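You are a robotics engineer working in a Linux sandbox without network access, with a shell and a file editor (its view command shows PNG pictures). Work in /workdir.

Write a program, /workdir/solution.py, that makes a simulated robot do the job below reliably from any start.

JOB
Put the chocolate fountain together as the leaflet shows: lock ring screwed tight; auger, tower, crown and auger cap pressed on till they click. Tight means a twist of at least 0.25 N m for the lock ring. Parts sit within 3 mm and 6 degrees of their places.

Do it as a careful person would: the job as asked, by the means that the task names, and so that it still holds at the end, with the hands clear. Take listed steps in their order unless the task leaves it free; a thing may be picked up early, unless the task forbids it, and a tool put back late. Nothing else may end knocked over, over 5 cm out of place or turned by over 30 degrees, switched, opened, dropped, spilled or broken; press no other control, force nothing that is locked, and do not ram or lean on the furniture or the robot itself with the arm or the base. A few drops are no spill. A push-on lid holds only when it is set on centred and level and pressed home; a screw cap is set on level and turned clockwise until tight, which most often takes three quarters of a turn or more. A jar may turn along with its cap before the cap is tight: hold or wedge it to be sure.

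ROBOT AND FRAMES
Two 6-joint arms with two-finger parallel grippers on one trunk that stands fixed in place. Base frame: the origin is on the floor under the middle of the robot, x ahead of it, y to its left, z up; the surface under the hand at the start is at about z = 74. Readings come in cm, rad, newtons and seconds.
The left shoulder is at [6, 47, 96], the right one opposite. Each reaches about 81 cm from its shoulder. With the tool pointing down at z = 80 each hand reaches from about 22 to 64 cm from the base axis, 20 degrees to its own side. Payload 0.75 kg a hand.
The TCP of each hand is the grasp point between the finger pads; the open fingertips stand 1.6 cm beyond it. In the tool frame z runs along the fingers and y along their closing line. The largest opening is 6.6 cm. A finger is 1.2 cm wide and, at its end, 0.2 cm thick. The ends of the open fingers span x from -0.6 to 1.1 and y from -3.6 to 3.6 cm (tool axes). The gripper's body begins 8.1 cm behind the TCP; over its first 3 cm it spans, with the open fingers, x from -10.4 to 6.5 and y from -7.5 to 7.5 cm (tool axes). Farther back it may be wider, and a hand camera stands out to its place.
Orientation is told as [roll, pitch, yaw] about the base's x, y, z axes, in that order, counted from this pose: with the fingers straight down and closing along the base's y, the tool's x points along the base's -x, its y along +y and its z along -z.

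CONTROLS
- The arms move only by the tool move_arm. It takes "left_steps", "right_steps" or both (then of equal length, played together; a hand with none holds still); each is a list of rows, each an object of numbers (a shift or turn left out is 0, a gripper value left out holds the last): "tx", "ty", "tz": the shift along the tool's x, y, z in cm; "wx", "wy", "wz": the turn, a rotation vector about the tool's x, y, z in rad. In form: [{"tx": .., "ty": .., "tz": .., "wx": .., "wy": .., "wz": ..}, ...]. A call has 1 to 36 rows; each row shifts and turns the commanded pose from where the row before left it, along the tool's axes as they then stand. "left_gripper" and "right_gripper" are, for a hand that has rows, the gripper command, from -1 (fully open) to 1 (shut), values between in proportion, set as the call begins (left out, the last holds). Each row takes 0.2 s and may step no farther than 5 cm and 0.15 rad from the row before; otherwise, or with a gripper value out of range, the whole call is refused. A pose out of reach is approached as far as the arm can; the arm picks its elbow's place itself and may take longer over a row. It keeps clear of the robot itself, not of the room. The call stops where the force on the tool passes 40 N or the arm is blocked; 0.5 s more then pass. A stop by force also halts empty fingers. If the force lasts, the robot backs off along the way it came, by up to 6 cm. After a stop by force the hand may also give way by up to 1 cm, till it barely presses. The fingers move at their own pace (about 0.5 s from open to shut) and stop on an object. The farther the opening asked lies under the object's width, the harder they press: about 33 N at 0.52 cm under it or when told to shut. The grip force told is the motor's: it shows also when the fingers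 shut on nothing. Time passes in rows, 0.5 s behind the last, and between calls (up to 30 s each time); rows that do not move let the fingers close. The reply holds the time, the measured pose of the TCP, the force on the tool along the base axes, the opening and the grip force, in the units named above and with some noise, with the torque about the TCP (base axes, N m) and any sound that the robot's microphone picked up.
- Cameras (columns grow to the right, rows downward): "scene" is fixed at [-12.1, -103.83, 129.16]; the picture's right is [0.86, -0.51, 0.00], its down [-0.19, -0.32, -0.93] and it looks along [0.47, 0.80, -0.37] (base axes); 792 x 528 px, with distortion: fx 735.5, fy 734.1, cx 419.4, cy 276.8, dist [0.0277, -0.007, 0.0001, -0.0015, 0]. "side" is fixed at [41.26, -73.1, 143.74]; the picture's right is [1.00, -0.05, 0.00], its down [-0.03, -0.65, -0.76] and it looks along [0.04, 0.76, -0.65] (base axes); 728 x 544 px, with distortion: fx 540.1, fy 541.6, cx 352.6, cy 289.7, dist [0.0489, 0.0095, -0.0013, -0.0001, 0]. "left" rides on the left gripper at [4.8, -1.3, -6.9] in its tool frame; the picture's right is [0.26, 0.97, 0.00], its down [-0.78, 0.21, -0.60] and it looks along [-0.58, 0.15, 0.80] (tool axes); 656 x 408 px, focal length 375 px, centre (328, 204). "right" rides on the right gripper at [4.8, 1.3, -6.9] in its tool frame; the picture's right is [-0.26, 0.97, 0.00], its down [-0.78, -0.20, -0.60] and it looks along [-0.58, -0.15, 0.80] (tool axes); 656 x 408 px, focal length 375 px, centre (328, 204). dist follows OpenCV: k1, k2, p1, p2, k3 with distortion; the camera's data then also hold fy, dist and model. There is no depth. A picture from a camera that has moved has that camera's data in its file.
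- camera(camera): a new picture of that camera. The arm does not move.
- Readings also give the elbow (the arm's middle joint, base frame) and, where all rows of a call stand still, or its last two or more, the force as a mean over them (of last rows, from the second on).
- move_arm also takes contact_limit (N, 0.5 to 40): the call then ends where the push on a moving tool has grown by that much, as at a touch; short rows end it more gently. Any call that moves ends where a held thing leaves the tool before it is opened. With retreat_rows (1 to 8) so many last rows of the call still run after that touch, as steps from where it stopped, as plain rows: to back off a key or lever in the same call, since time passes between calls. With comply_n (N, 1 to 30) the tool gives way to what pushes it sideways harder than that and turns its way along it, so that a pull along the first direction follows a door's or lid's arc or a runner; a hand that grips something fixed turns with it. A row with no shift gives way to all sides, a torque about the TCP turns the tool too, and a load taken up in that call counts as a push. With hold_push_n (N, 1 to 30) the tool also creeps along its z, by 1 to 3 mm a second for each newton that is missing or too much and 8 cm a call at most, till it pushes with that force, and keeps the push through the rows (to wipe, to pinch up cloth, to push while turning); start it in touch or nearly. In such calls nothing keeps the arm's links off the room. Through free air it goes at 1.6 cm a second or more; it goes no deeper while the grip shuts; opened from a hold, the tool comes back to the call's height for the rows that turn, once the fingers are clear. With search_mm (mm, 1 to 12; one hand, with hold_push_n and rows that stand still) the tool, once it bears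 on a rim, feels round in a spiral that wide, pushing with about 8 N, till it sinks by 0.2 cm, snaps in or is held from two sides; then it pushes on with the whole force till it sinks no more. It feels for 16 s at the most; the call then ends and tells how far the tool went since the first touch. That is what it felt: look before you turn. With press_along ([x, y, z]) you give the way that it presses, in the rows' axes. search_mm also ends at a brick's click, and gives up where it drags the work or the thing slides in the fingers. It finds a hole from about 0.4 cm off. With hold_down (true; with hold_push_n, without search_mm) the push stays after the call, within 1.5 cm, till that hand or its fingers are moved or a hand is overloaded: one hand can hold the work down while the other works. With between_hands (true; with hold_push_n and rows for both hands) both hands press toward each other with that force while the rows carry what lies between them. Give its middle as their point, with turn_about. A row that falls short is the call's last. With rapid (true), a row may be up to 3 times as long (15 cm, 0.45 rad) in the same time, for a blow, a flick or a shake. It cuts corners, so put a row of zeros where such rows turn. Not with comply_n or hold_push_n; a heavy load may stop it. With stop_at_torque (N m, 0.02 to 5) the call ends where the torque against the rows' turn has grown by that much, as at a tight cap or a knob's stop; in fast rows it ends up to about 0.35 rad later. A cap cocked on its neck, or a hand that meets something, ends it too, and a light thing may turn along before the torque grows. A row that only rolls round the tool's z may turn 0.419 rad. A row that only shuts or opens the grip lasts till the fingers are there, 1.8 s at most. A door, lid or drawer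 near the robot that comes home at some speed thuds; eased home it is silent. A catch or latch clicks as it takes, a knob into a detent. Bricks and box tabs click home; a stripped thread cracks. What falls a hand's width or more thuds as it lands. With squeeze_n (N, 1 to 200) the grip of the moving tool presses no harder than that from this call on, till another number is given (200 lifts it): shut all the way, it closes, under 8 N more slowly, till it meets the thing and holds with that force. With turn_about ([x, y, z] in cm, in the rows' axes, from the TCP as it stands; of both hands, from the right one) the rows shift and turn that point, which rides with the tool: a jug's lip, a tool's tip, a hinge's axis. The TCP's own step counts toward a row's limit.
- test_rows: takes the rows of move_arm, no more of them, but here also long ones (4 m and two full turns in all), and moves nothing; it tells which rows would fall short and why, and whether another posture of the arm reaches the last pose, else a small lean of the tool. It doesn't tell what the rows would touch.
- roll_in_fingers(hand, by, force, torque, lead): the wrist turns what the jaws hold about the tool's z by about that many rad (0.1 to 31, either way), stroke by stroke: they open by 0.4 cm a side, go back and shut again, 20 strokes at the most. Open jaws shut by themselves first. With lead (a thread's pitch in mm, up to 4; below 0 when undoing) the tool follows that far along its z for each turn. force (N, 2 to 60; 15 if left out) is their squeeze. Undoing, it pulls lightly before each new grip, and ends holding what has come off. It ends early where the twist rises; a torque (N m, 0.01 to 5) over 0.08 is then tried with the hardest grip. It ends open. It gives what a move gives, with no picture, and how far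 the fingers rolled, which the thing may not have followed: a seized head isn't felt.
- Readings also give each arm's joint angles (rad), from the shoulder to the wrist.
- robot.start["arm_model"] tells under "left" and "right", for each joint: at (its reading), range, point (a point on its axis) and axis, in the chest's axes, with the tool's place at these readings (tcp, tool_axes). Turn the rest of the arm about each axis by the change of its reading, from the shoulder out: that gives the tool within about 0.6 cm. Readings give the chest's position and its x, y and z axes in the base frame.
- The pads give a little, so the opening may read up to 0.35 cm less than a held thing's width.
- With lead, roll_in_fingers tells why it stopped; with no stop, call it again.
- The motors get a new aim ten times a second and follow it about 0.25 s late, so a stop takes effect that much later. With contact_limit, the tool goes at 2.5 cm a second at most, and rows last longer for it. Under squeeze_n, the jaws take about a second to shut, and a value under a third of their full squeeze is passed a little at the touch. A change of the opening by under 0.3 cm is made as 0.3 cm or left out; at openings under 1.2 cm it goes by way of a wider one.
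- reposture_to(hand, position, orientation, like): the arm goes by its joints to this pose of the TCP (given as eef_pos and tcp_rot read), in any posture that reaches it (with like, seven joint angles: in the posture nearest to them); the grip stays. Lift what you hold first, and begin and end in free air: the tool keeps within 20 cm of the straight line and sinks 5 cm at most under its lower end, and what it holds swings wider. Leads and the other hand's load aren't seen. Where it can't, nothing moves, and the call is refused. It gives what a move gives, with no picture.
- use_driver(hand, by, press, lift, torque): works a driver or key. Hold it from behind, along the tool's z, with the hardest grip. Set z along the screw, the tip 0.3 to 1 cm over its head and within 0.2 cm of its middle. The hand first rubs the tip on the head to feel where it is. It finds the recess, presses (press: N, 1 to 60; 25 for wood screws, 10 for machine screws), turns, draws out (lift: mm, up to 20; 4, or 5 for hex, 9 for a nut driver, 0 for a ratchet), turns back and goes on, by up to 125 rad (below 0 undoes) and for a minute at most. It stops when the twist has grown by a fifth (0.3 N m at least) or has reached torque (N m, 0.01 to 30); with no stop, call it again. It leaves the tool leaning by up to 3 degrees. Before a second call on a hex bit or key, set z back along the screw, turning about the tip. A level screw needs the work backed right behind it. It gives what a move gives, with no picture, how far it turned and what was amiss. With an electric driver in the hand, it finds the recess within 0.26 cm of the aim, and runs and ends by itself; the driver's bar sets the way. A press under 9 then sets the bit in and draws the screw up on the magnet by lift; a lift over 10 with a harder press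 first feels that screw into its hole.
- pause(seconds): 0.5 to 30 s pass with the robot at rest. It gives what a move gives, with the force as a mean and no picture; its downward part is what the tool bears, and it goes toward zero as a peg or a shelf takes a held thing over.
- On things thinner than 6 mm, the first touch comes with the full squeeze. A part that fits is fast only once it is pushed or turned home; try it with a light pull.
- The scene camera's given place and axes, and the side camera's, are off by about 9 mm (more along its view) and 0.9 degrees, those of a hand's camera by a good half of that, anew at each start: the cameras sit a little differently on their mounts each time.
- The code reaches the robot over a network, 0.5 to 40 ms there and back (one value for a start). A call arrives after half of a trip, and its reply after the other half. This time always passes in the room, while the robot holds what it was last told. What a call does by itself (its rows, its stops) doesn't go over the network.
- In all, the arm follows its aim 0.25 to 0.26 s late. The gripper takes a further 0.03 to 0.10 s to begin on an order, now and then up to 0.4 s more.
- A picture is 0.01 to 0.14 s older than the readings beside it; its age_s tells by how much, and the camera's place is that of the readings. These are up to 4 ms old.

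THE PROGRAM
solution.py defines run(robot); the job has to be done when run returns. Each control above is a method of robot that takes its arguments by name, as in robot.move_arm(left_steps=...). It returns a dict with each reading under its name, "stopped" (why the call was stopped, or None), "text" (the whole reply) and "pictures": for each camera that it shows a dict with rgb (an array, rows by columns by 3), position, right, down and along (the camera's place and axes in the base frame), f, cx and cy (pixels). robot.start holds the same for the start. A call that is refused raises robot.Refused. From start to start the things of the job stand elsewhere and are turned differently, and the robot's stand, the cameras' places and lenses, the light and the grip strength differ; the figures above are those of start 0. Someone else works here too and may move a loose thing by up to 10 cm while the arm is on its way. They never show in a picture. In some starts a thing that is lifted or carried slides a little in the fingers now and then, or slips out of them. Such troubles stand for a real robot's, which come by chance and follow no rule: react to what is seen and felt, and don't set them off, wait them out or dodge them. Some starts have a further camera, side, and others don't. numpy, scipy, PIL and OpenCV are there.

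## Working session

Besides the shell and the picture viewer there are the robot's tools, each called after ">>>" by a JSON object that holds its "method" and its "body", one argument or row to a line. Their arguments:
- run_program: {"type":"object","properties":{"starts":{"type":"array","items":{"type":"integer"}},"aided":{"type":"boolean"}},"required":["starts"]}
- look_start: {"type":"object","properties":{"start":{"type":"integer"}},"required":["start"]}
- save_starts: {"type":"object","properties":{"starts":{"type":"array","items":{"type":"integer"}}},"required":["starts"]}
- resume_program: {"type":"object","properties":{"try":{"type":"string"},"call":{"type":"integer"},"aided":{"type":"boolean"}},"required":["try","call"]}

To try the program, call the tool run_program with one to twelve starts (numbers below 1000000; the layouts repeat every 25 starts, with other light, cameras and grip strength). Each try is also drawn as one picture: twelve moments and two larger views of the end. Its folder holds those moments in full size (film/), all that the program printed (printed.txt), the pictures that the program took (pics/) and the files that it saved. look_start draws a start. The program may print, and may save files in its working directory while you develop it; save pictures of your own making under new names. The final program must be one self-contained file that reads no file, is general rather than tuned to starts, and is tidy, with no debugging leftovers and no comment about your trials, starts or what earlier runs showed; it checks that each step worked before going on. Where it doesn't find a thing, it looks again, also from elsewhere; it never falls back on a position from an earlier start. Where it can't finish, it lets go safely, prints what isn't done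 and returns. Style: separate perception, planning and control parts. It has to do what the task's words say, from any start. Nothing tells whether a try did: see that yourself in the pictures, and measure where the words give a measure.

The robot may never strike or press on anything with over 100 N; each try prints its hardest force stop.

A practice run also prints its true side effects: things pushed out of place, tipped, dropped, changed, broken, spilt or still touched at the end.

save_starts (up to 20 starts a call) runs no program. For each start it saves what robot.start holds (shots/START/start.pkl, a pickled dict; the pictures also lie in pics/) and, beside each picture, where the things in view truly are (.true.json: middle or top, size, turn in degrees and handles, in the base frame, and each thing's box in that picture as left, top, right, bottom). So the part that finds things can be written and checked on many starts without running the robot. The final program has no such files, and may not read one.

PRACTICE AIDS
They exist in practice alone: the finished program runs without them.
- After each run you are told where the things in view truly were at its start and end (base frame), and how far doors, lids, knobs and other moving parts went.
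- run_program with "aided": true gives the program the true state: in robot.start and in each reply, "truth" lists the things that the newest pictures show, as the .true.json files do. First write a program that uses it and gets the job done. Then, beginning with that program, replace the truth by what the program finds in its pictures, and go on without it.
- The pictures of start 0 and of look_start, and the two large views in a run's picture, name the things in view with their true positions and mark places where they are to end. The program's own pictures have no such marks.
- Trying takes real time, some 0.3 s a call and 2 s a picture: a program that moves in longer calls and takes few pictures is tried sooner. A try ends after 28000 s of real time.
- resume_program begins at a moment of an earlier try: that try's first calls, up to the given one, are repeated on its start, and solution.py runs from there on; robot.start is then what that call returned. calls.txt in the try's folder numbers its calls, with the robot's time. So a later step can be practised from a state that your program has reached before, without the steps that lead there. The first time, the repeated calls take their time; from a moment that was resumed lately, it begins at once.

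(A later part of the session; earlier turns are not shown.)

```bash
cd /workdir; ls; wc -l src/*.py; cat dev/build.py dev/ed.py; cat src/1_base.py
```

```text
dev
pics
runs
shots
solution.py
src
src_v1
src_v2
src_v3
src_v4
src_v5
src_v6
start0
   369 src/1_base.py
   774 src/2_perception.py
   401 src/3_planning.py
   220 src/4_control.py
   560 src/5_job.py
  2324 total
import glob,sys
def build(extra=()):
    s=''.join(open(f).read() for f in sorted(glob.glob('/workdir/src/*.py')))
    return s+''.join('\n\n'+open(f).read() for f in extra)
if __name__=='__main__':
    open('/workdir/solution.py','w').write(build(sys.argv[1:]))
def sub(f,a,b):
    f={'B':'1_base','P':'2_perception','L':'3_planning','C':'4_control','J':'5_job'}.get(f,f); f=f if '/' in f else f'/workdir/src/{f}.py'
    s=open(f).read(); assert s.count(a)==1,(f,a,s.count(a)); open(f,'w').write(s.replace(a,b))
def between(f,a,b,new):
    f={'B':'1_base','P':'2_perception','L':'3_planning','C':'4_control','J':'5_job'}.get(f,f); f=f if '/' in f else f'/workdir/src/{f}.py'
    s=open(f).read(); assert s.count(a)==1,(f,a,s.count(a)); i=s.index(a); j=s.index(b,i) if b else len(s); open(f,'w').write(s[:i]+new+s[j:])
"""Puts the chocolate fountain together with two arms.

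Perception  fits the parts' outlines to the hand cameras' pictures. One Kalman filter holds
            the parts' poses and the errors of both arms, which it learns along the way.
Planning    picks grasps, viewpoints and paths that are in reach and clear of everything.
Control     moves the soft arms joint by joint against their friction, and presses.
Job         goes through the leaflet's steps and checks each before it begins the next.

Lengths are in cm, angles in rad, and poses are 4 x 4 matrices in the base frame.
"""
import copy
import heapq
import itertools
from dataclasses import dataclass

import cv2
import numpy as np
from scipy.ndimage import distance_transform_edt, grey_closing, grey_opening
from scipy.spatial import cKDTree
from scipy.spatial.transform import Rotation

TABLE = 74.0
HANDS = ("left", "right")
SIDE = {"left": 1.0, "right": -1.0}
OTHER = {"left": "right", "right": "left"}
X, Y, Z = np.eye(3)
DOWNWARD = np.diag([-1.0, 1.0, -1.0])
DEG = np.pi / 180


class Setback(Exception):
    """A step went wrong in a way that a fresh attempt may mend."""


# ======================================================================================
# Geometry
# ======================================================================================

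def norm(v):
    return float(np.linalg.norm(v))


def unit(v):
    return np.asarray(v, float) / np.linalg.norm(v, axis=-1, keepdims=True)


def skew(v):
    return np.array([[0, -v[2], v[1]], [v[2], 0, -v[0]], [-v[1], v[0], 0]])


def rotation(vector):
    return cv2.Rodrigues(np.asarray(vector, float))[0]


def rotation_vector(matrix):
    return Rotation.from_matrix(matrix).as_rotvec()


def rotation_onto(a, b):
    """The smallest rotation that takes direction a to direction b."""
    axis = skew(a) @ b
    if norm(axis) < 1e-9:
        return np.eye(3) if a @ b > 0 else rotation(np.pi * unit(skew(a) @ [0.6, 0.8, 0.1]))
    return rotation(unit(axis) * np.arctan2(norm(axis), a @ b))


def frame(position=(0, 0, 0), axes=np.eye(3)):
    pose = np.eye(4)
    pose[:3, :3], pose[:3, 3] = axes, position
    return pose


def inverse(pose):
    return frame(-pose[:3, 3] @ pose[:3, :3], pose[:3, :3].T)


def apply(pose, points):
    return np.asarray(points) @ pose[:3, :3].T + pose[:3, 3]


def shifted(pose, shift):
    return frame(pose[:3, 3] + shift, pose[:3, :3])


def spun(pose, angle):
    return pose @ frame(axes=rotation(angle * Z))


def backed(tool, distance):
    return shifted(tool, -distance * tool[:3, 2])


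def nudged(pose, change):
    """The pose shifted by change[:3] and turned about its own origin by change[3:]."""
    return frame(pose[:3, 3] + change[:3], rotation(change[3:]) @ pose[:3, :3])


def difference(pose, other):
    """The change that takes other to pose."""
    return np.r_[pose[:3, 3] - other[:3, 3], rotation_vector(pose[:3, :3] @ other[:3, :3].T)]


def upright_on(goal, pose):
    """The goal, turned about its own z axis so as to be nearest to a pose."""
    return frame(goal[:3, 3], rotation_onto(pose[:3, 2], goal[:3, 2]) @ pose[:3, :3])


def leaning(azimuth, tilt):
    """Tool axes that lean from straight down toward an azimuth, the hand camera underneath."""
    return rotation(azimuth * Z) @ rotation(-tilt * Y) @ DOWNWARD


def circles(outline, count):
    """Points on the circles that (radius, height) pairs sweep about the z axis."""
    angle = np.arange(count) * 2 * np.pi / count
    return np.array([(r * np.cos(a), r * np.sin(a), z) for r, z in outline for a in angle])


# ======================================================================================
# The parts
# ======================================================================================

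class Shape:
    """A turned part. Its outline runs clockwise as (radius, height, shows as a crease)."""

    CELL = 0.1
    PHASES = (0.0,)

    def __init__(self, colour, outline, bulk=0.0):
        outline = np.array(outline, float)
        self.colour, self.bulk = colour, bulk
        self.corners, self.creases = outline[:, :2], outline[:, 2] > 0
        self.sides = np.roll(self.corners, -1, 0) - self.corners
        self.normals = unit(self.sides[:, ::-1] * [-1, 1])
        self.radius, self.height = self.corners.max(0)
        self.middle, self.end_for_end = Z * self.height / 2, frame(Z * self.height, DOWNWARD)
        self.size = np.hypot(self.radius, self.height / 2)
        skin = np.array([corner + side * u for corner, side in zip(self.corners, self.sides)
                         for u in np.arange(0, 1, 1.5 / max(norm(side), 1.5))])
        self.surface = circles(skin + [bulk, 0], int(6 + 2 * self.radius))
        areas = np.cumsum(np.linalg.norm(self.sides, axis=1) * (self.corners[:, 0] + self.sides[:, 0] / 2))
        side, u = np.divmod(np.interp(np.arange(0.5, 80) / 80, np.r_[0, areas / areas[-1]], range(len(areas) + 1)), 1)
        side, angle = side.astype(int), np.arange(80) * 2.4
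        r, z = (self.corners[side] + u[:, None] * self.sides[side] - 0.12 * self.normals[side]).T
        self.inside = np.c_[r * np.cos(angle), r * np.sin(angle), z]
        self.hull = circles(cv2.convexHull(self.corners.astype(np.float32))[:, 0] + [bulk, 0], 16)
        solid = np.ones((450, 220), np.uint8)
        cv2.fillPoly(solid, [np.round((self.corners + [0, 12]) / self.CELL).astype(np.int32)], 0)
        self.distances = distance_transform_edt(solid) * self.CELL - bulk

    def distance(self, points):
        """Distance from points in the part's frame to the part."""
        column = np.minimum(np.hypot(points[:, 0], points[:, 1]) / self.CELL + 0.5, 219)
        row = np.clip((points[:, 2] + 12) / self.CELL + 0.5, 0, 449)
        return self.distances[row.astype(int), column.astype(int)]

    def contour(self, eye, spacing):
        """Points and tangents of the silhouettes and creases that face an eye."""
        reach, azimuth = np.hypot(eye[0], eye[1]) + 1e-9, np.arctan2(eye[1], eye[0])
        rows = []
        for i, (r, z) in enumerate(self.corners):
            before, after = self.normals[i - 1], self.normals[i]
            if r > 0:
                angle = np.linspace(0, 2 * np.pi, max(20, int(2 * np.pi * r / spacing)), endpoint=False)
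                first, second = (n[0] * (reach * np.cos(angle) - r) + n[1] * (eye[2] - z) > 0
                                 for n in (before, after))
                convex = before[0] * after[1] < before[1] * after[0]
                keep = ((first != second) & convex) | (first & second & self.creases[i])
                rows += [(r, z, a, 0, 0, 1) for a in angle[keep]]
            grazing = (after[0] * r - after[1] * (eye[2] - z)) / (max(after[0], 1e-9) * reach)
            if after[0] > 0.05 and abs(grazing) < 1:
                count = int(norm(self.sides[i]) / spacing)
                rows += [(*(self.corners[i] + self.sides[i] * (k + 0.5) / count),
                          sign * np.arccos(grazing), after[1], -after[0], 0)
                         for k in range(count) for sign in (1, -1)]
        r, z, angle, outward, upward, around = np.array(rows).reshape(-1, 6).T
        cos, sin = np.cos(angle + azimuth), np.sin(angle + azimuth)
        return (np.c_[r * cos, r * sin, z],
                np.c_[outward * cos - around * sin, outward * sin + around * cos, upward])

    def hides(self, points, eye, skip):
        """Whether the part lies between each point and the eye, all in its frame."""
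        length = np.linalg.norm(eye - points, axis=1, keepdims=True)
        ray = (eye - points) / length
        nr, nz = self.normals.T
        level = (self.normals * self.corners).sum(1)
        start, rate = level - nz * points[:, 2:], -nz * ray[:, 2:]
        a = nr ** 2 * (ray[:, :2] ** 2).sum(1)[:, None] - rate ** 2
        b = nr ** 2 * (ray[:, :2] * points[:, :2]).sum(1)[:, None] - start * rate
        c = nr ** 2 * (points[:, :2] ** 2).sum(1)[:, None] - start ** 2
        root = np.sqrt(np.maximum(b * b - a * c, 0))
        hidden = np.zeros(len(points), bool)
        for sign in (1, -1):
            t = (sign * root - b) / np.where(abs(a) < 1e-12, 1e-12, a)
            r = np.hypot(points[:, :1] + t * ray[:, :1], points[:, 1:2] + t * ray[:, 1:2])
            z = points[:, 2:] + t * ray[:, 2:]
            along = ((r - self.corners[:, 0]) * self.sides[:, 0]
                     + (z - self.corners[:, 1]) * self.sides[:, 1]) / (self.sides ** 2).sum(1)
            hidden |= ((t > skip) & (t < length) & (along >= 0) & (along <= 1)
                       & (abs(nr * r + nz * z - level) < 1e-4)).any(1)
        return hidden


class Auger(Shape):
    """A shaft with a right-handed flight. How it is turned about its axis is tried out at each sight."""

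    PHASES = np.arange(6) * np.pi / 3
    SHAFT, RIM, PITCH, THICKNESS, SPAN = 0.42, 0.93, 1.718, 0.1, (1.85, 13.85)

    def contour(self, eye, spacing):
        points, tangents = super().contour(eye, spacing)
        slope = self.PITCH / (2 * np.pi)
        angle = np.arange(*np.divide(self.SPAN, slope), 1.5 * spacing / self.RIM)
        outward = np.c_[np.cos(angle), np.sin(angle), 0 * angle]
        rim, onward = self.RIM * outward + slope * angle[:, None] * Z, np.cross(Z, outward) * self.RIM + slope * Z
        upper = (((eye - rim) * outward).sum(1) > 0) != (((eye - rim) * np.cross(outward, onward)).sum(1) > 0)
        rim[:, 2] += self.THICKNESS * (upper - 0.5)
        aside = abs(rim @ unit(np.cross(Z, eye) + 1e-9)) > self.SHAFT + 0.05
        return np.vstack([points, rim[aside]]), np.vstack([tangents, unit(onward[aside])])

    def hides(self, points, eye, skip):
        path = points[:, None] + unit(eye - points)[:, None] * np.arange(0.25, 3.5, 0.2)[:, None]
        turns = np.floor(path[..., 2] / self.PITCH - np.unwrap(np.arctan2(path[..., 1], path[..., 0])) / (2 * np.pi))
        within = ((np.hypot(path[..., 0], path[..., 1]) < self.RIM)
                  & (path[..., 2] > self.SPAN[0]) & (path[..., 2] < self.SPAN[1]))
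        crossing = (turns[:, 1:] != turns[:, :-1]) & within[:, 1:] & within[:, :-1]
        return super().hides(points, eye, skip) | crossing.any(1)


def tier(bore, collar, height, dome):
    return Shape("steel", [(bore, dome[0][1] - 0.25, 1), (bore, height, 1), (collar, height, 1),
                           (collar, dome[0][1], 1), *[(r, z, 0) for r, z in dome[1:]],
                           (dome[0][0], 0, 1), (dome[0][0] - 0.3, 0, 0)])


SHAPES = {
    "base": Shape("maroon", [(0, 8.7, 0), (0.5, 8.7, 0), (0.5, 9.89, 1), (0.62, 10, 0), (0.97, 10, 1),
                             (1.07, 9.88, 1), (1.07, 8.72, 1), (1.42, 8.72, 0), (1.48, 8.59, 0),
                             (1.48, 6.17, 1), (5.38, 6.17, 1), (5.38, 5.85, 0), (6.45, 5.53, 0),
                             (6.84, 5.07, 0), (6.98, 4.17, 0), (7.4, 0.52, 0), (7.25, 0, 0), (0, 0, 0)]),
    "basin": Shape("steel", [(1.57, 0, 1), (1.57, 0.41, 1), (5.5, 0.41, 1), (8.53, 2.6, 1),
                             (8.53, 4, 1), (8.8, 4, 1), (8.8, 2.39, 1), (5.52, 0, 1)]),
    "large tier": tier(2.14, 2.51, 3.5, [(6.81, 2.37), (3.3, 2.24), (4.2, 2.0), (5.3, 1.6), (6.2, 0.92)]),
    "medium tier": tier(1.82, 2.19, 3.1, [(5.36, 1.97), (2.8, 1.88), (3.4, 1.7), (4.2, 1.34), (4.92, 0.75)]),
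    "small tier": tier(1.5, 1.86, 2.7, [(4.02, 1.6), (2.25, 1.53), (2.7, 1.37), (3.25, 1.06), (3.72, 0.6)]),
    "tower": Shape("steel", [(1.13, 0, 1), (1.13, 13.5, 1), (1.45, 13.46, 1), (1.45, 10.83, 1),
                             (1.76, 10.82, 1), (1.76, 7.54, 1), (2.08, 7.53, 1), (2.08, 4.06, 1),
                             (2.42, 4.05, 1), (2.42, 0, 1)]),
    "crown": Shape("gold", [(1.52, 0, 1), (1.52, 0.96, 0), (1.14, 0.96, 1), (1.14, 1.32, 1), (2.44, 1.82, 1),
                            (2.44, 2.6, 1), (2.68, 2.6, 1), (2.68, 1.7, 1), (1.8, 1.15, 1), (1.8, 0, 1)]),
    "lock ring": Shape("black", [(1.53, 0, 1), (1.53, 1.4, 1), (2.46, 1.4, 1), (2.46, 0, 1)]),
    "sealing ring": Shape("red", [(1.6, 0, 1), (1.6, 0.8, 1), (2.27, 0.8, 1), (2.27, 0, 1)]),
    "auger cap": Shape("black", [(0, 1.8, 0), (0.99, 1.8, 0), (1.15, 1.69, 0), (1.21, 1.55, 0),
                                 (1.21, 0, 1), (0.49, 0, 0), (0.4, 0.11, 1), (0.4, 1.0, 0), (0, 1.0, 0)]),
    "block": Shape("gold", [(0, 1.8, 0), (3, 1.8, 0), (3, 0, 0), (0, 0, 0)], bulk=1.2),
    "auger": Auger("steel", [(0, 16.6, 0), (0.28, 16.6, 0), (0.38, 16.5, 0), (0.38, 14.3, 0), (0.42, 14, 0),
                             (0.42, 1.8, 0), (0.45, 1.4, 0), (0.45, 0.06, 0), (0.39, 0, 0), (0, 0, 0)], bulk=0.55),
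}


# ======================================================================================
# The robot's build
# ======================================================================================

FOCAL, CENTRE, PICTURE = 375.1, np.array([327.5, 203.5]), (408, 656)
OPENING = 6.6
FINGERTIP = 1.6
FINGER_EDGES = np.array([[(-1.94, 0.485, -3.27), (-0.16, -0.012, 1.59)],
                         [(-0.16, -0.01, 1.59), (0.8, -0.015, 1.59)],
                         [(0.805, 0.206, 1.59), (1.583, 1.887, -2.27)]])
FINGER = np.array([[(-0.16, 0, 1.6), (0.8, 0, 1.6), (0.8, 0.2, 1.6), (-0.16, 0.2, 1.6)],
                   [(-2.6, 0.6, -5), (3.2, 0.6, -5), (2.9, 3.0, -5), (-2.0, 3.0, -5)]])


def slab(x, y, z):
    return np.array([[(x[0], y[0], level), (x[1], y[0], level), (x[1], y[1], level), (x[0], y[1], level)]
                     for level in z], float)


GRIPPER = [slab((-2.6, 3.0), (-6.3, 6.3), (-5, -8)), slab((-2.8, 2.8), (-7.5, 7.5), (-8, -11.3)),
           slab((4.0, 6.5), (-2.6, 2.6), (-6.2, -9.5)), slab((-11, -6), (-2.6, 2.6), (-9.5, -13.6)),
           slab((-6, 3.2), (-3, 3), (-11.3, -14.5)), slab((-3, 3), (-3.2, 3.2), (-14.5, -22))]


def fingers(width):
    return [FINGER * [1, side, 1] + side * Y * width / 2 for side in (1, -1)]


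def shell(solid, spacing):
    """Points that cover a solid given as two facing quadrilaterals."""
    def steps(a, b):
        return np.linspace(0, 1, int(norm(a - b) / spacing) + 2)
    points = []
    for u in steps(solid[0, 0], solid[1, 0]):
        a, b, c, d = solid[0] + u * (solid[1] - solid[0])
        points += [a + v * (b - a) + w * (d - a + v * (a - b + c - d))
                   for v in steps(a, b) for w in steps(a, d) if {u, v, w} & {0, 1}]
    return np.array(points)


GRIPPER_POINTS = np.vstack([shell(solid, 2.6) for solid in GRIPPER])
FINGER_POINTS = shell(FINGER, 1.3)


def nominal_mount(hand):
    """The hand camera's pose in the tool's frame, as drawn."""
    along = unit([-0.577, 0.1528 * SIDE[hand], 0.8023])
    right = unit([0.256 * SIDE[hand], 0.9667, 0])
    return frame([4.8, -1.3 * SIDE[hand], -6.9], np.array([right, np.cross(along, right), along]).T)


class Chain:
    """Kinematics of one arm."""

    UPPER_ARM, FOREARM, HAND = np.array([5.955, 0, 30.0]), 30.0, 19.97
    LOW = np.array([-3.054, -1.815, 0.22, -3.054, -1.83, -3.054])
    HIGH = np.array([3.054, 1.22, 3.1, 3.054, 2.19, 3.054])
    FLANGE = rotation(np.pi / 2 * Y)

    def __init__(self, hand, start):
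        self.side = SIDE[hand]
        self.shoulder = np.add(start["chest position"], start["arm_model"][hand]["point"][1])

    def forward(self, q):
        """The tool's pose, and each joint's place and axis."""
        waist = rotation(-self.side * q[0] * Z)
        elbow = self.shoulder + waist @ rotation(q[1] * Y) @ self.UPPER_ARM
        forearm = waist @ rotation((q[1] + q[2] - np.pi / 2) * Y) @ rotation(-self.side * q[3] * X)
        wrist = elbow + forearm[:, 0] * self.FOREARM
        hand = forearm @ rotation(q[4] * Y) @ rotation(-self.side * q[5] * X)
        places = np.array([self.shoulder, self.shoulder, elbow, elbow, wrist, wrist])
        axes = np.array([-self.side * Z, waist[:, 1], waist[:, 1], -self.side * forearm[:, 0],
                         forearm[:, 1], -self.side * hand[:, 0]])
        return frame(wrist + hand[:, 0] * self.HAND, hand @ self.FLANGE), places, axes

    def jacobian(self, q, point=None):
        pose, places, axes = self.forward(q)
        point = pose[:3, 3] if point is None else point
        return np.vstack([np.cross(axes, point - places).T, axes.T])

    def solutions(self, pose):
        """The joint angles that give a pose, for either way of bending the wrist."""
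        wrist = pose[:3, 3] - pose[:3, 2] * self.HAND - self.shoulder
        upper, offset = norm(self.UPPER_ARM), np.arctan2(self.UPPER_ARM[0], self.UPPER_ARM[2])
        cos = (wrist @ wrist - upper ** 2 - self.FOREARM ** 2) / (2 * upper * self.FOREARM)
        if abs(cos) > 1:
            return []
        azimuth, bend = np.arctan2(wrist[1], wrist[0]), np.arccos(cos)
        lift = (np.pi / 2 - np.arctan2(wrist[2], norm(wrist[:2])) - offset
                - np.arctan2(self.FOREARM * np.sin(bend), upper + self.FOREARM * cos))
        forearm = rotation(azimuth * Z) @ rotation((lift + bend + offset - np.pi / 2) * Y)
        m = forearm.T @ pose[:3, :3] @ self.FLANGE.T
        return [np.array([-self.side * azimuth, lift, bend + offset,
                          -self.side * np.arctan2(s * m[1, 0], -s * m[2, 0]),
                          s * np.arccos(np.clip(m[0, 0], -1, 1)),
                          -self.side * np.arctan2(s * m[0, 1], s * m[0, 2])]) for s in (1, -1)]

    def refined(self, q, pose):
        """Rounded joint readings, made to agree with the finer reading of the tool's pose."""
        scale = np.array([1, 1, 1, 20, 20, 20])
        for _ in range(2):
            jacobian = self.jacobian(q) * scale[:, None]
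            error = difference(pose, self.forward(q)[0]) * scale
            q = q + np.linalg.solve(jacobian.T @ jacobian + np.eye(6), jacobian.T @ error)
        return q

    def azimuth(self, point):
        return np.arctan2(point[1] - self.shoulder[1], point[0] - self.shoulder[0])
```

```bash
cd /workdir; sed -n 1,420p src/2_perception.py
```

```text
# ======================================================================================
# Perception
# ======================================================================================

def pixels(points):
    """Where points in the camera's frame lie in its picture."""
    return points[..., :2] / np.maximum(points[..., 2:], 0.2) * FOCAL + CENTRE


def pixel_jacobian(points, pivot):
    """How those pixels move when the points are shifted, or turned about a pivot."""
    x, y, z = points.T
    shift = FOCAL * np.stack([np.c_[1 / z, 0 * z, -x / z ** 2], np.c_[0 * z, 1 / z, -y / z ** 2]], 1)
    return np.concatenate([shift, np.cross((points - pivot)[:, None], shift)], 2)


def lookup(image, uv):
    """The image's values at pixels; zero outside of it."""
    u, v = np.round(uv[..., 0]).astype(int), np.round(uv[..., 1]).astype(int)
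    inside = (u >= 0) & (v >= 0) & (u < PICTURE[1]) & (v < PICTURE[0])
    return image[np.where(inside, v, 0), np.where(inside, u, 0)] * inside


def blur(image, sigma):
    return cv2.GaussianBlur(image, (0, 0), sigma)


class Image:
    """A picture's edges and colours."""

    BINS = 8

    def __init__(self, rgb):
        level = np.log(rgb.astype(np.float32) + 25)
        red, green, blue = np.moveaxis(level, 2, 0)
        self.features = np.dstack([blur(level.mean(2), 0.8), 2 * blur(green - red, 1.1),
                                   2 * blur(green - blue, 1.1)])
        gx, gy = (cv2.Sobel(blur(self.features, 0.8), -1, *order) / 8 for order in ((1, 0), (0, 1)))
        xx, xy, yy = (gx * gx).sum(2), (gx * gy).sum(2), (gy * gy).sum(2)
        angles = np.arange(self.BINS, dtype=np.float32) * np.float32(np.pi / self.BINS)
        across = np.sqrt([abs(np.cos(a) ** 2 * xx + np.sin(2 * a) * xy + np.sin(a) ** 2 * yy) for a in angles])
        strength = np.maximum(across - np.roll(across, self.BINS // 2, 0), 0)
        self.edges = np.float16(strength / (strength + 0.025))
        self.busy = cv2.dilate(strength.max(0), np.ones((9, 9), np.uint8)) > 0.02
        self.colours = self._colours(rgb)

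    def _colours(self, rgb):
        light, over_red, over_blue = np.moveaxis(self.features, 2, 0) / np.array([1, 2, 2])[:, None, None]
        greenness, warmth = over_red + over_blue, over_blue - over_red
        green = (greenness > 0.17) & (abs(warmth) < 0.22) & (light > 4.4)
        if green.sum() < 2000:
            green = light > 4.4
        usual, cast, bright = (np.median(v[green]) if green.any() else 0 for v in (greenness, warmth, light))
        floor = np.where(rgb[..., 1] > 250, 0.07, np.clip(usual - 0.1, 0.11, 0.2))
        table = (greenness > floor) & (abs(warmth - cast) < 0.1) & (light > bright - 0.95)
        table = cv2.morphologyEx(table.astype(np.uint8), cv2.MORPH_OPEN, np.ones((3, 3), np.uint8)) > 0
        warm = warmth - cast > 0.17
        glare = cv2.morphologyEx(np.uint8(rgb[..., 1] > 250), cv2.MORPH_OPEN, np.ones((11, 11), np.uint8)) > 0
        return {"table": table, "glare": glare, "steel": ~table & ~glare & ~warm & (light > bright - 0.9),
                "black": ~warm & (light < bright - 0.45), "red": warm & (over_red < -0.35),
                "maroon": warm & (over_red < -0.05) & (over_blue < 0.25), "gold": warm & (over_blue > 0.17)}

    def edge_score(self, uv, normals):
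        """How well sets of points (last but one axis) lie on edges across their normals."""
        bins = np.round(np.arctan2(normals[:, 1], normals[:, 0]) * self.BINS / np.pi).astype(int) % self.BINS
        u = np.clip(uv[..., 0] + 0.5, 0, PICTURE[1] - 1).astype(int)
        v = np.clip(uv[..., 1] + 0.5, 0, PICTURE[0] - 1).astype(int)
        return self.edges[bins, v, u].mean(-1, dtype=np.float32)

    def nearest_edges(self, uv, normals, width):
        """Offsets along the normals to the likeliest edges, and those edges' strengths."""
        offsets = np.arange(-np.ceil(1.7 * width) - 2, np.ceil(1.7 * width) + 3)
        profile = 0
        for along in (-1.5, 0, 1.5):
            at = np.float32((uv + along * normals[:, ::-1] * [-1, 1])[:, None] + offsets[:, None] * normals[:, None])
            profile += cv2.remap(self.features, at[..., 0], at[..., 1], cv2.INTER_LINEAR,
                                 borderMode=cv2.BORDER_REPLICATE) / 3
        slope = np.linalg.norm(profile[:, 2:] - profile[:, :-2], axis=2)
        before, peak, after, offsets = slope[:, :-2], slope[:, 1:-1], slope[:, 2:], offsets[2:-2]
        score = (np.minimum(peak, 0.15 + 0.1 * peak) * (peak >= before) * (peak >= after)
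                 * np.exp(-0.5 * (offsets / width) ** 2))
        best = np.arange(len(uv)), score.argmax(1)
        fine = 0.5 * (before - after)[best] / ((before - 2 * peak + after)[best] - 1e-9)
        return offsets[best[1]] + np.clip(fine, -0.6, 0.6), peak[best] * (score[best] > 0)


@dataclass
class Fit:
    """A model laid on a picture: its pose in the camera's frame and how well that is known."""
    pose: np.ndarray
    information: np.ndarray
    pull: np.ndarray
    quality: float
    count: int

    @property
    def evidence(self):
        """Grows with the edge points that are matched, and shrinks with those that are not."""
        return self.count * (self.quality - 0.6)


def fit_edges(trace, start, spread):
    """Moves a model from a start pose, within its spread, onto the edges of pictures.

    trace(pose) gives, for each picture, the model's edge points and tangents in the camera's frame.
    """
    def sample(pose):
        found = []
        for image, points, tangents in trace(pose):
            jacobian = pixel_jacobian(points, pose[:3, 3])
            along = np.einsum("nij,nj->ni", jacobian[..., :3], tangents) + 1e-9
            normals = unit(along[:, ::-1] * [1, -1])
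            found.append((image, pixels(points), normals, jacobian, np.einsum("ni,nij->nj", normals, jacobian),
                          np.maximum(1, 0.035 * FOCAL / points[:, 2])))
        return found if sum(len(item[1]) for item in found) >= 16 else None

    def search(found):
        slopes = np.vstack([item[4] for item in found]) @ root
        _, sizes, directions = np.linalg.svd(slopes / np.sqrt(len(slopes)), full_matrices=False)
        step = max(1.8, (np.prod(np.maximum(6 * sizes[:3], 2)) / 12000) ** (1 / 3))
        grid = np.array(list(itertools.product(*(np.arange(-(3 * s // step), 3 * s // step + 1) * step / s
                                                 for s in sizes[:3] + 1e-9))))
        changes = np.float32(grid @ directions[:3] @ root.T)
        score = -0.004 * (grid ** 2).sum(1)
        for image, uv, normals, jacobian, _, _ in found:
            few = slice(None, None, len(uv) // 90 + 1)
            moves = (changes @ np.float32(jacobian[few]).reshape(-1, 6).T).reshape(len(grid), -1, 2)
            score += image.edge_score(np.float32(uv[few]) + moves, normals[few]) * len(uv) / len(slopes)
        return changes[score.argmax()].astype(float)

    root = np.linalg.cholesky(spread + 1e-12 * np.eye(6))
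    stiffness, change = np.linalg.inv(root @ root.T), np.zeros(6)
    for width in (None, 3, 2, 1.5, 1.2):
        pose = nudged(start, change)
        found = sample(pose)
        if found is None:
            return None
        if width is None:
            change = search(found)
            continue
        slopes, slack = (np.concatenate([item[k] for item in found]) for k in (4, 5))
        offsets, strengths = np.hstack([image.nearest_edges(uv, normals, width * np.sqrt(np.median(slack)))
                                        for image, uv, normals, *_ in found])
        trust = np.minimum(strengths / 0.1, 1) * (strengths > 0.03) * min(2, 160 / len(slopes))
        step = np.zeros(6)
        for _ in range(4):
            weights = trust / (1 + ((slopes @ step - offsets) / (0.4 * width * slack)) ** 2)
            information, pull = slopes.T @ (slopes * weights[:, None]), slopes.T @ (weights * offsets)
            step = np.linalg.solve(information + stiffness, pull - stiffness @ change)
        change = change + step
    matched = (abs(slopes @ step - offsets) < slack) & (strengths > 0.04)
    return Fit(nudged(start, change), information, pull - information @ step, matched.mean(), len(slopes))


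def fit_part(shape, trace, start, spread):
    """Like fit_edges, for a part whose turn about its own axis is unknown and of no interest."""
    if len(shape.PHASES) == 1:
        return fit_edges(trace, start, spread)
    spin = np.r_[0, 0, 0, start[:3, 2]]
    fits = [fit_edges(trace, start @ frame(axes=rotation(phase * Z)), spread + 0.3 ** 2 * np.outer(spin, spin))
            for phase in shape.PHASES]
    fit = max(filter(None, fits), key=lambda fit: fit.quality, default=None)
    if fit:
        spin = np.r_[0, 0, 0, fit.pose[:3, 2]]
        forget = np.eye(6) - np.outer(fit.information @ spin, spin) / (spin @ fit.information @ spin + 1e-6)
        fit.information, fit.pull = forget @ fit.information, forget @ fit.pull
    return fit


def measure_mount(hand, shots):
    """The hand camera's pose in the tool's frame, from the fingers in (image, opening) pairs."""
    def trace(tool):
        for image, width in shots:
            points, tangents = [], []
            for side, (a, b) in itertools.product((1, -1), FINGER_EDGES):
                a, b = (end * [1, side, 1] + side * Y * width / 2 for end in (a, b))
                along = np.linspace(0.12, 0.88, 8) if norm(b - a) < 2 else np.linspace(0.04, 0.96, 22)
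                points.append(a + along[:, None] * (b - a))
                tangents.append(np.tile(unit(b - a), (len(along), 1)))
            points, tangents = apply(tool, np.vstack(points)), np.vstack(tangents) @ tool[:3, :3].T
            inside = (abs(pixels(points) - CENTRE) < CENTRE - 4).all(1)
            yield image, points[inside], tangents[inside]

    nominal = inverse(nominal_mount(hand))
    lever = np.block([[np.eye(3), -skew(nominal[:3, 3])], [np.zeros((3, 3)), np.eye(3)]])
    spread = lever @ np.diag([0.4, 0.4, 0.7, 0.007, 0.007, 0.007]) ** 2 @ lever.T
    starts = [shifted(nominal, [0, 0, depth]) for depth in (0, -1, 1, -2, 2)]
    best = max(filter(None, (fit_edges(trace, start, spread) for start in starts)), key=lambda fit: fit.quality)
    return inverse(best.pose)


class Model:
    """Kalman filter over the errors of both arms and the poses of the parts.

    An arm's errors are its joints' offsets, its foot's shift and tilt, an offset of the tool and
    some play that changes as it moves. A part rides on the table (None), on a hand or on the base.
    """

    ARM = np.r_[[0.03] * 6, [0.35] * 3, [0.005] * 2, [0.1] * 3, [0.003] * 3, [0.04] * 3, [0.0015] * 3]

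    def __init__(self, chains):
        self.chains = chains
        self.mounts = {hand: nominal_mount(hand) for hand in HANDS}
        self.slots = {hand: np.arange(23) + 23 * i for i, hand in enumerate(HANDS)}
        self.slots.update({name: np.arange(6) + 46 + 6 * i for i, name in enumerate(SHAPES)})
        self.state = np.zeros(46 + 6 * len(SHAPES))
        self.covariance = np.zeros((len(self.state),) * 2)
        self.parents, self.anchors, self.joints = {}, {}, {}
        for hand in HANDS:
            self.reset(hand, np.diag(self.ARM ** 2))

    def reset(self, name, covariance):
        slot = self.slots[name]
        self.covariance[slot], self.covariance[:, slot] = 0, 0
        self.loosen(name, covariance)

    def loosen(self, name, covariance):
        self.covariance[np.ix_(self.slots[name], self.slots[name])] += covariance

    def moved_to(self, joints):
        """Takes note of new joint readings; what was known of the play fades with the way gone."""
        for hand, q in joints.items():
            kept = np.exp(-norm(q - self.joints.get(hand, q)) / 0.3)
            play = self.slots[hand][17:]
            self.state[play] *= kept
            self.covariance[play] *= kept
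            self.covariance[:, play] *= kept
            self.loosen(hand, np.diag((1 - kept ** 2) * (self.ARM * np.r_[[0.01] * 17, [1] * 6]) ** 2))
        self.joints = dict(joints)

    def _errors(self, hand):
        e, shoulder = self.state[self.slots[hand]], self.chains[hand].shoulder
        foot = nudged(frame(shoulder), np.r_[e[6:11], 0]) @ frame(-shoulder)
        return e[:6], foot, nudged(frame(), e[11:17] + e[17:])

    def arm(self, hand, q):
        """The tool's true pose and the joints' places at joint readings q."""
        offsets, foot, tool = self._errors(hand)
        pose, places, _ = self.chains[hand].forward(q + offsets)
        return foot @ pose @ tool, apply(foot, places)

    def tool(self, hand):
        return self.arm(hand, self.joints[hand])[0]

    def camera(self, hand):
        return self.tool(hand) @ self.mounts[hand]

    def postures(self, hand, pose):
        """The joint readings within the limits at which the tool truly has a pose."""
        offsets, foot, tool = self._errors(hand)
        found = [q - offsets for q in self.chains[hand].solutions(inverse(foot) @ pose @ inverse(tool))]
        return [q for q in found if (q > Chain.LOW + 0.03).all() and (q < Chain.HIGH - 0.03).all()]

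    def miss(self, hand, q, rider, goal):
        """How far a frame that rides on the tool is from a goal, and how the joints move it, in the goal's axes."""
        pose, back = self.arm(hand, q)[0] @ rider, np.kron(np.eye(2), goal[:3, :3].T)
        slopes = self.chains[hand].jacobian(q + self.state[self.slots[hand][:6]], pose[:3, 3])
        return back @ difference(goal, pose), back @ slopes

    def levers(self, hand, q, point):
        """How the joints, at readings q, move a point of the tool."""
        offsets, _, tool = self._errors(hand)
        chain, q = self.chains[hand], q + offsets
        return chain.jacobian(q, apply(chain.forward(q)[0] @ tool, point))[:3]

    def reach(self, hand, q, rider, goal, roll=None):
        """Joint readings near q that put the rider, or else the tool itself, on the goal; None if there are none.

        With the wrist nearly straight, small turns would swing the forearm's roll wildly. So the tool's axes
        give way a little, and a part, being round, gives way about its own axis.
        """
        weights = 1 / np.array([0.01] * 3 + ([0.04] * 3 if rider is None else [0.001, 0.001, 0.06]))
        roll, firmness = (q[3], 6) if roll is None else (roll, 2)
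        for attempt in range(14):
            error, slopes = self.miss(hand, q, frame() if rider is None else rider, goal)
            if attempt > 5:
                roll, firmness = q[3], 100
            step = np.linalg.lstsq(np.vstack([slopes * weights[:, None], firmness * np.eye(6)[3]]),
                                   np.r_[error * weights, firmness * (roll - q[3])], rcond=None)[0]
            q = q + step * min(1.0, 0.4 / (norm(step) + 1e-9))
            if norm(step) < 0.004:
                within = (q > Chain.LOW + 0.03).all() and (q < Chain.HIGH - 0.03).all()
                return q if within and norm(error[:3]) < 0.4 and norm(error[3:5]) < 0.1 else None
        return None

    def line(self, hand, q, rider, goal, pace):
        """Joint readings that take the rider, or else the tool, straight to the goal in steps of a pace, or None."""
        def pose(q):
            return self.arm(hand, q)[0] @ (frame() if rider is None else rider)

        start, path = pose(q), [q]
        change = difference(goal, start)
        count = int(max(norm(change[:3]), 20 * norm(change[3:])) / pace) + 1
        for k in range(1, count + 1):
            waypoint = upright_on(nudged(start, change * k / count), nudged(pose(path[-1]), change / count))
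            path.append(self.reach(hand, path[-1], rider, waypoint))
            if path[-1] is None:
                return None
        return path[1:]

    def _frame_of(self, parent):
        return frame() if parent is None else self.tool(parent) if parent in HANDS else self.pose(parent)

    def local(self, name):
        return nudged(self.anchors[name], self.state[self.slots[name]])

    def pose(self, name):
        return self._frame_of(self.parents[name]) @ self.local(name)

    def place(self, name, parent, pose, covariance):
        self.parents[name], self.anchors[name] = parent, inverse(self._frame_of(parent)) @ pose
        self.state[self.slots[name]] = 0
        self.reset(name, covariance)

    def held(self, hand):
        return next((name for name, parent in self.parents.items() if parent == hand), None)

    def _twists(self, name):
        """How a hand or a part moves with the state, as twists about the base frame's origin."""
        def about(origin, axes):
            return np.block([[axes, skew(origin) @ axes], [np.zeros((3, 3)), axes]])

        twists = np.zeros((6, len(self.state)))
        if name in HANDS:
            chain, tool = self.chains[name], self.tool(name)
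            q = self.joints[name] + self.state[self.slots[name][:6]]
            at_tool = about(tool[:3, 3], tool[:3, :3])
            twists[:, self.slots[name]] = np.hstack([chain.jacobian(q, np.zeros(3)),
                                                     about(chain.shoulder, np.eye(3))[:, :5], at_tool, at_tool])
        elif name is not None:
            twists += self._twists(self.parents[name])
            twists[:, self.slots[name]] = about(self.pose(name)[:3, 3], self._frame_of(self.parents[name])[:3, :3])
        return twists

    def sight(self, hand, name):
        """A part's pose in a hand camera's frame, and its derivative by the state."""
        camera, pose = self.camera(hand), self.pose(name)
        back = camera[:3, :3].T
        convert = np.block([[back, -back @ skew(pose[:3, 3])], [np.zeros((3, 3)), back]])
        return inverse(camera) @ pose, convert @ (self._twists(name) - self._twists(hand))

    def absorb(self, hand, name, fit, loose, disturbance):
        """Takes a fit in. If it shows a disturbance, first widens the spread of the loose part that has moved."""
        ray, depth = unit(fit.pose[:3, 3]), norm(fit.pose[:3, 3])
        floor = np.diag([0.008] * 3 + [0.002] * 3) ** 2
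        floor[:3, :3] += np.outer(ray, ray) * (0.002 * depth) ** 2
        soften = np.linalg.inv(np.eye(6) + fit.information @ floor)
        information, pull = soften @ fit.information, soften @ fit.pull

        def linearise():
            pose, slopes = self.sight(hand, name)
            return np.r_[pose[:3, 3] - fit.pose[:3, 3], skew(fit.pose[:3, 2]) @ pose[:3, 2]], slopes

        def surprise(spread):
            blend, force = np.eye(6) + information @ spread, pull - information @ error
            return np.linalg.slogdet(blend)[1] - force @ spread @ np.linalg.solve(blend, force)

        error, slopes = linearise()
        spread, own = slopes @ self.covariance @ slopes.T, slopes[:, self.slots[loose]]
        disturbed = surprise(spread) > surprise(spread + own @ disturbance @ own.T) + 8
        if disturbed:
            self.loosen(loose, disturbance)
        before = self.state.copy()
        for _ in range(3):
            error, slopes = linearise()
            gain = self.covariance @ slopes.T
            gain = gain @ np.linalg.inv(np.eye(6) + information @ slopes @ gain)
            self.state = before + gain @ (pull - information @ (error - slopes @ (self.state - before)))
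        self.covariance -= gain @ information @ slopes @ self.covariance
        self.covariance = (self.covariance + self.covariance.T) / 2
        return disturbed


class Terrain:
    """Upper bounds on the height of whatever else stands about, carved out by sights of bare table."""

    CORNER, CELLS, LEVELS = np.array([-10.0, -80.0, TABLE]), (105, 160), 50
    DECK_EDGE, DECK_HEIGHT, NEAR_EDGE = 21.5, 9.5, 28

    def __init__(self):
        self.cells = np.moveaxis(np.indices(self.CELLS), 0, 2) + self.CORNER[:2]
        self.heights = np.full(self.CELLS, float(self.LEVELS))
        x, y = np.moveaxis(self.cells, 2, 0)
        self.heights[(x < self.NEAR_EDGE) & (abs(y) < 61)] = 0
        self.deck = (x < self.DECK_EDGE) * self.DECK_HEIGHT
        self.field = None

    def carve(self, camera, bare):
        bare = cv2.erode(bare.astype(np.uint8), np.ones((3, 3), np.uint8)) > 0
        for level in (0, 1, 2, 3, 4, 5, 6, 8, 10, 13, 16, 20, 24):
            higher = self.heights > level
            points = apply(inverse(camera), np.c_[self.cells[higher], np.full(higher.sum(), TABLE + level)])
            free = lookup(bare, pixels(points)) & (points[:, 2] > 1)
            self.heights[higher] = np.where(free, level, self.heights[higher])
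        self.field = None

    def clear_around(self, points, reach=3, height=0):
        """Takes it that nothing within a reach of some points stands higher than a height."""
        near = cKDTree(points[:, :2]).query(self.cells, distance_upper_bound=reach)[0] < reach
        self.heights[near], self.field = np.minimum(self.heights[near], height), None

    def distance(self, points):
        if self.field is None:
            heights = self.heights.copy()
            for i in range(1, len(heights)):  # the leaflet leans away from the robot
                heights[i] = np.minimum(heights[i], heights[i - 1] + 2.5)
            heights = np.maximum(grey_opening(grey_closing(heights, 4), 3), self.deck)
            self.field = distance_transform_edt(np.arange(1, self.LEVELS + 1) > heights[..., None])
        index = np.clip(np.round(points - self.CORNER), 0, np.array(self.field.shape) - 1).astype(int)
        return self.field[tuple(index.T)]


@dataclass
class View:
    """A hand camera's picture with the readings that go with it."""
    hand: str
    image: Image
    joints: dict
    widths: dict
```

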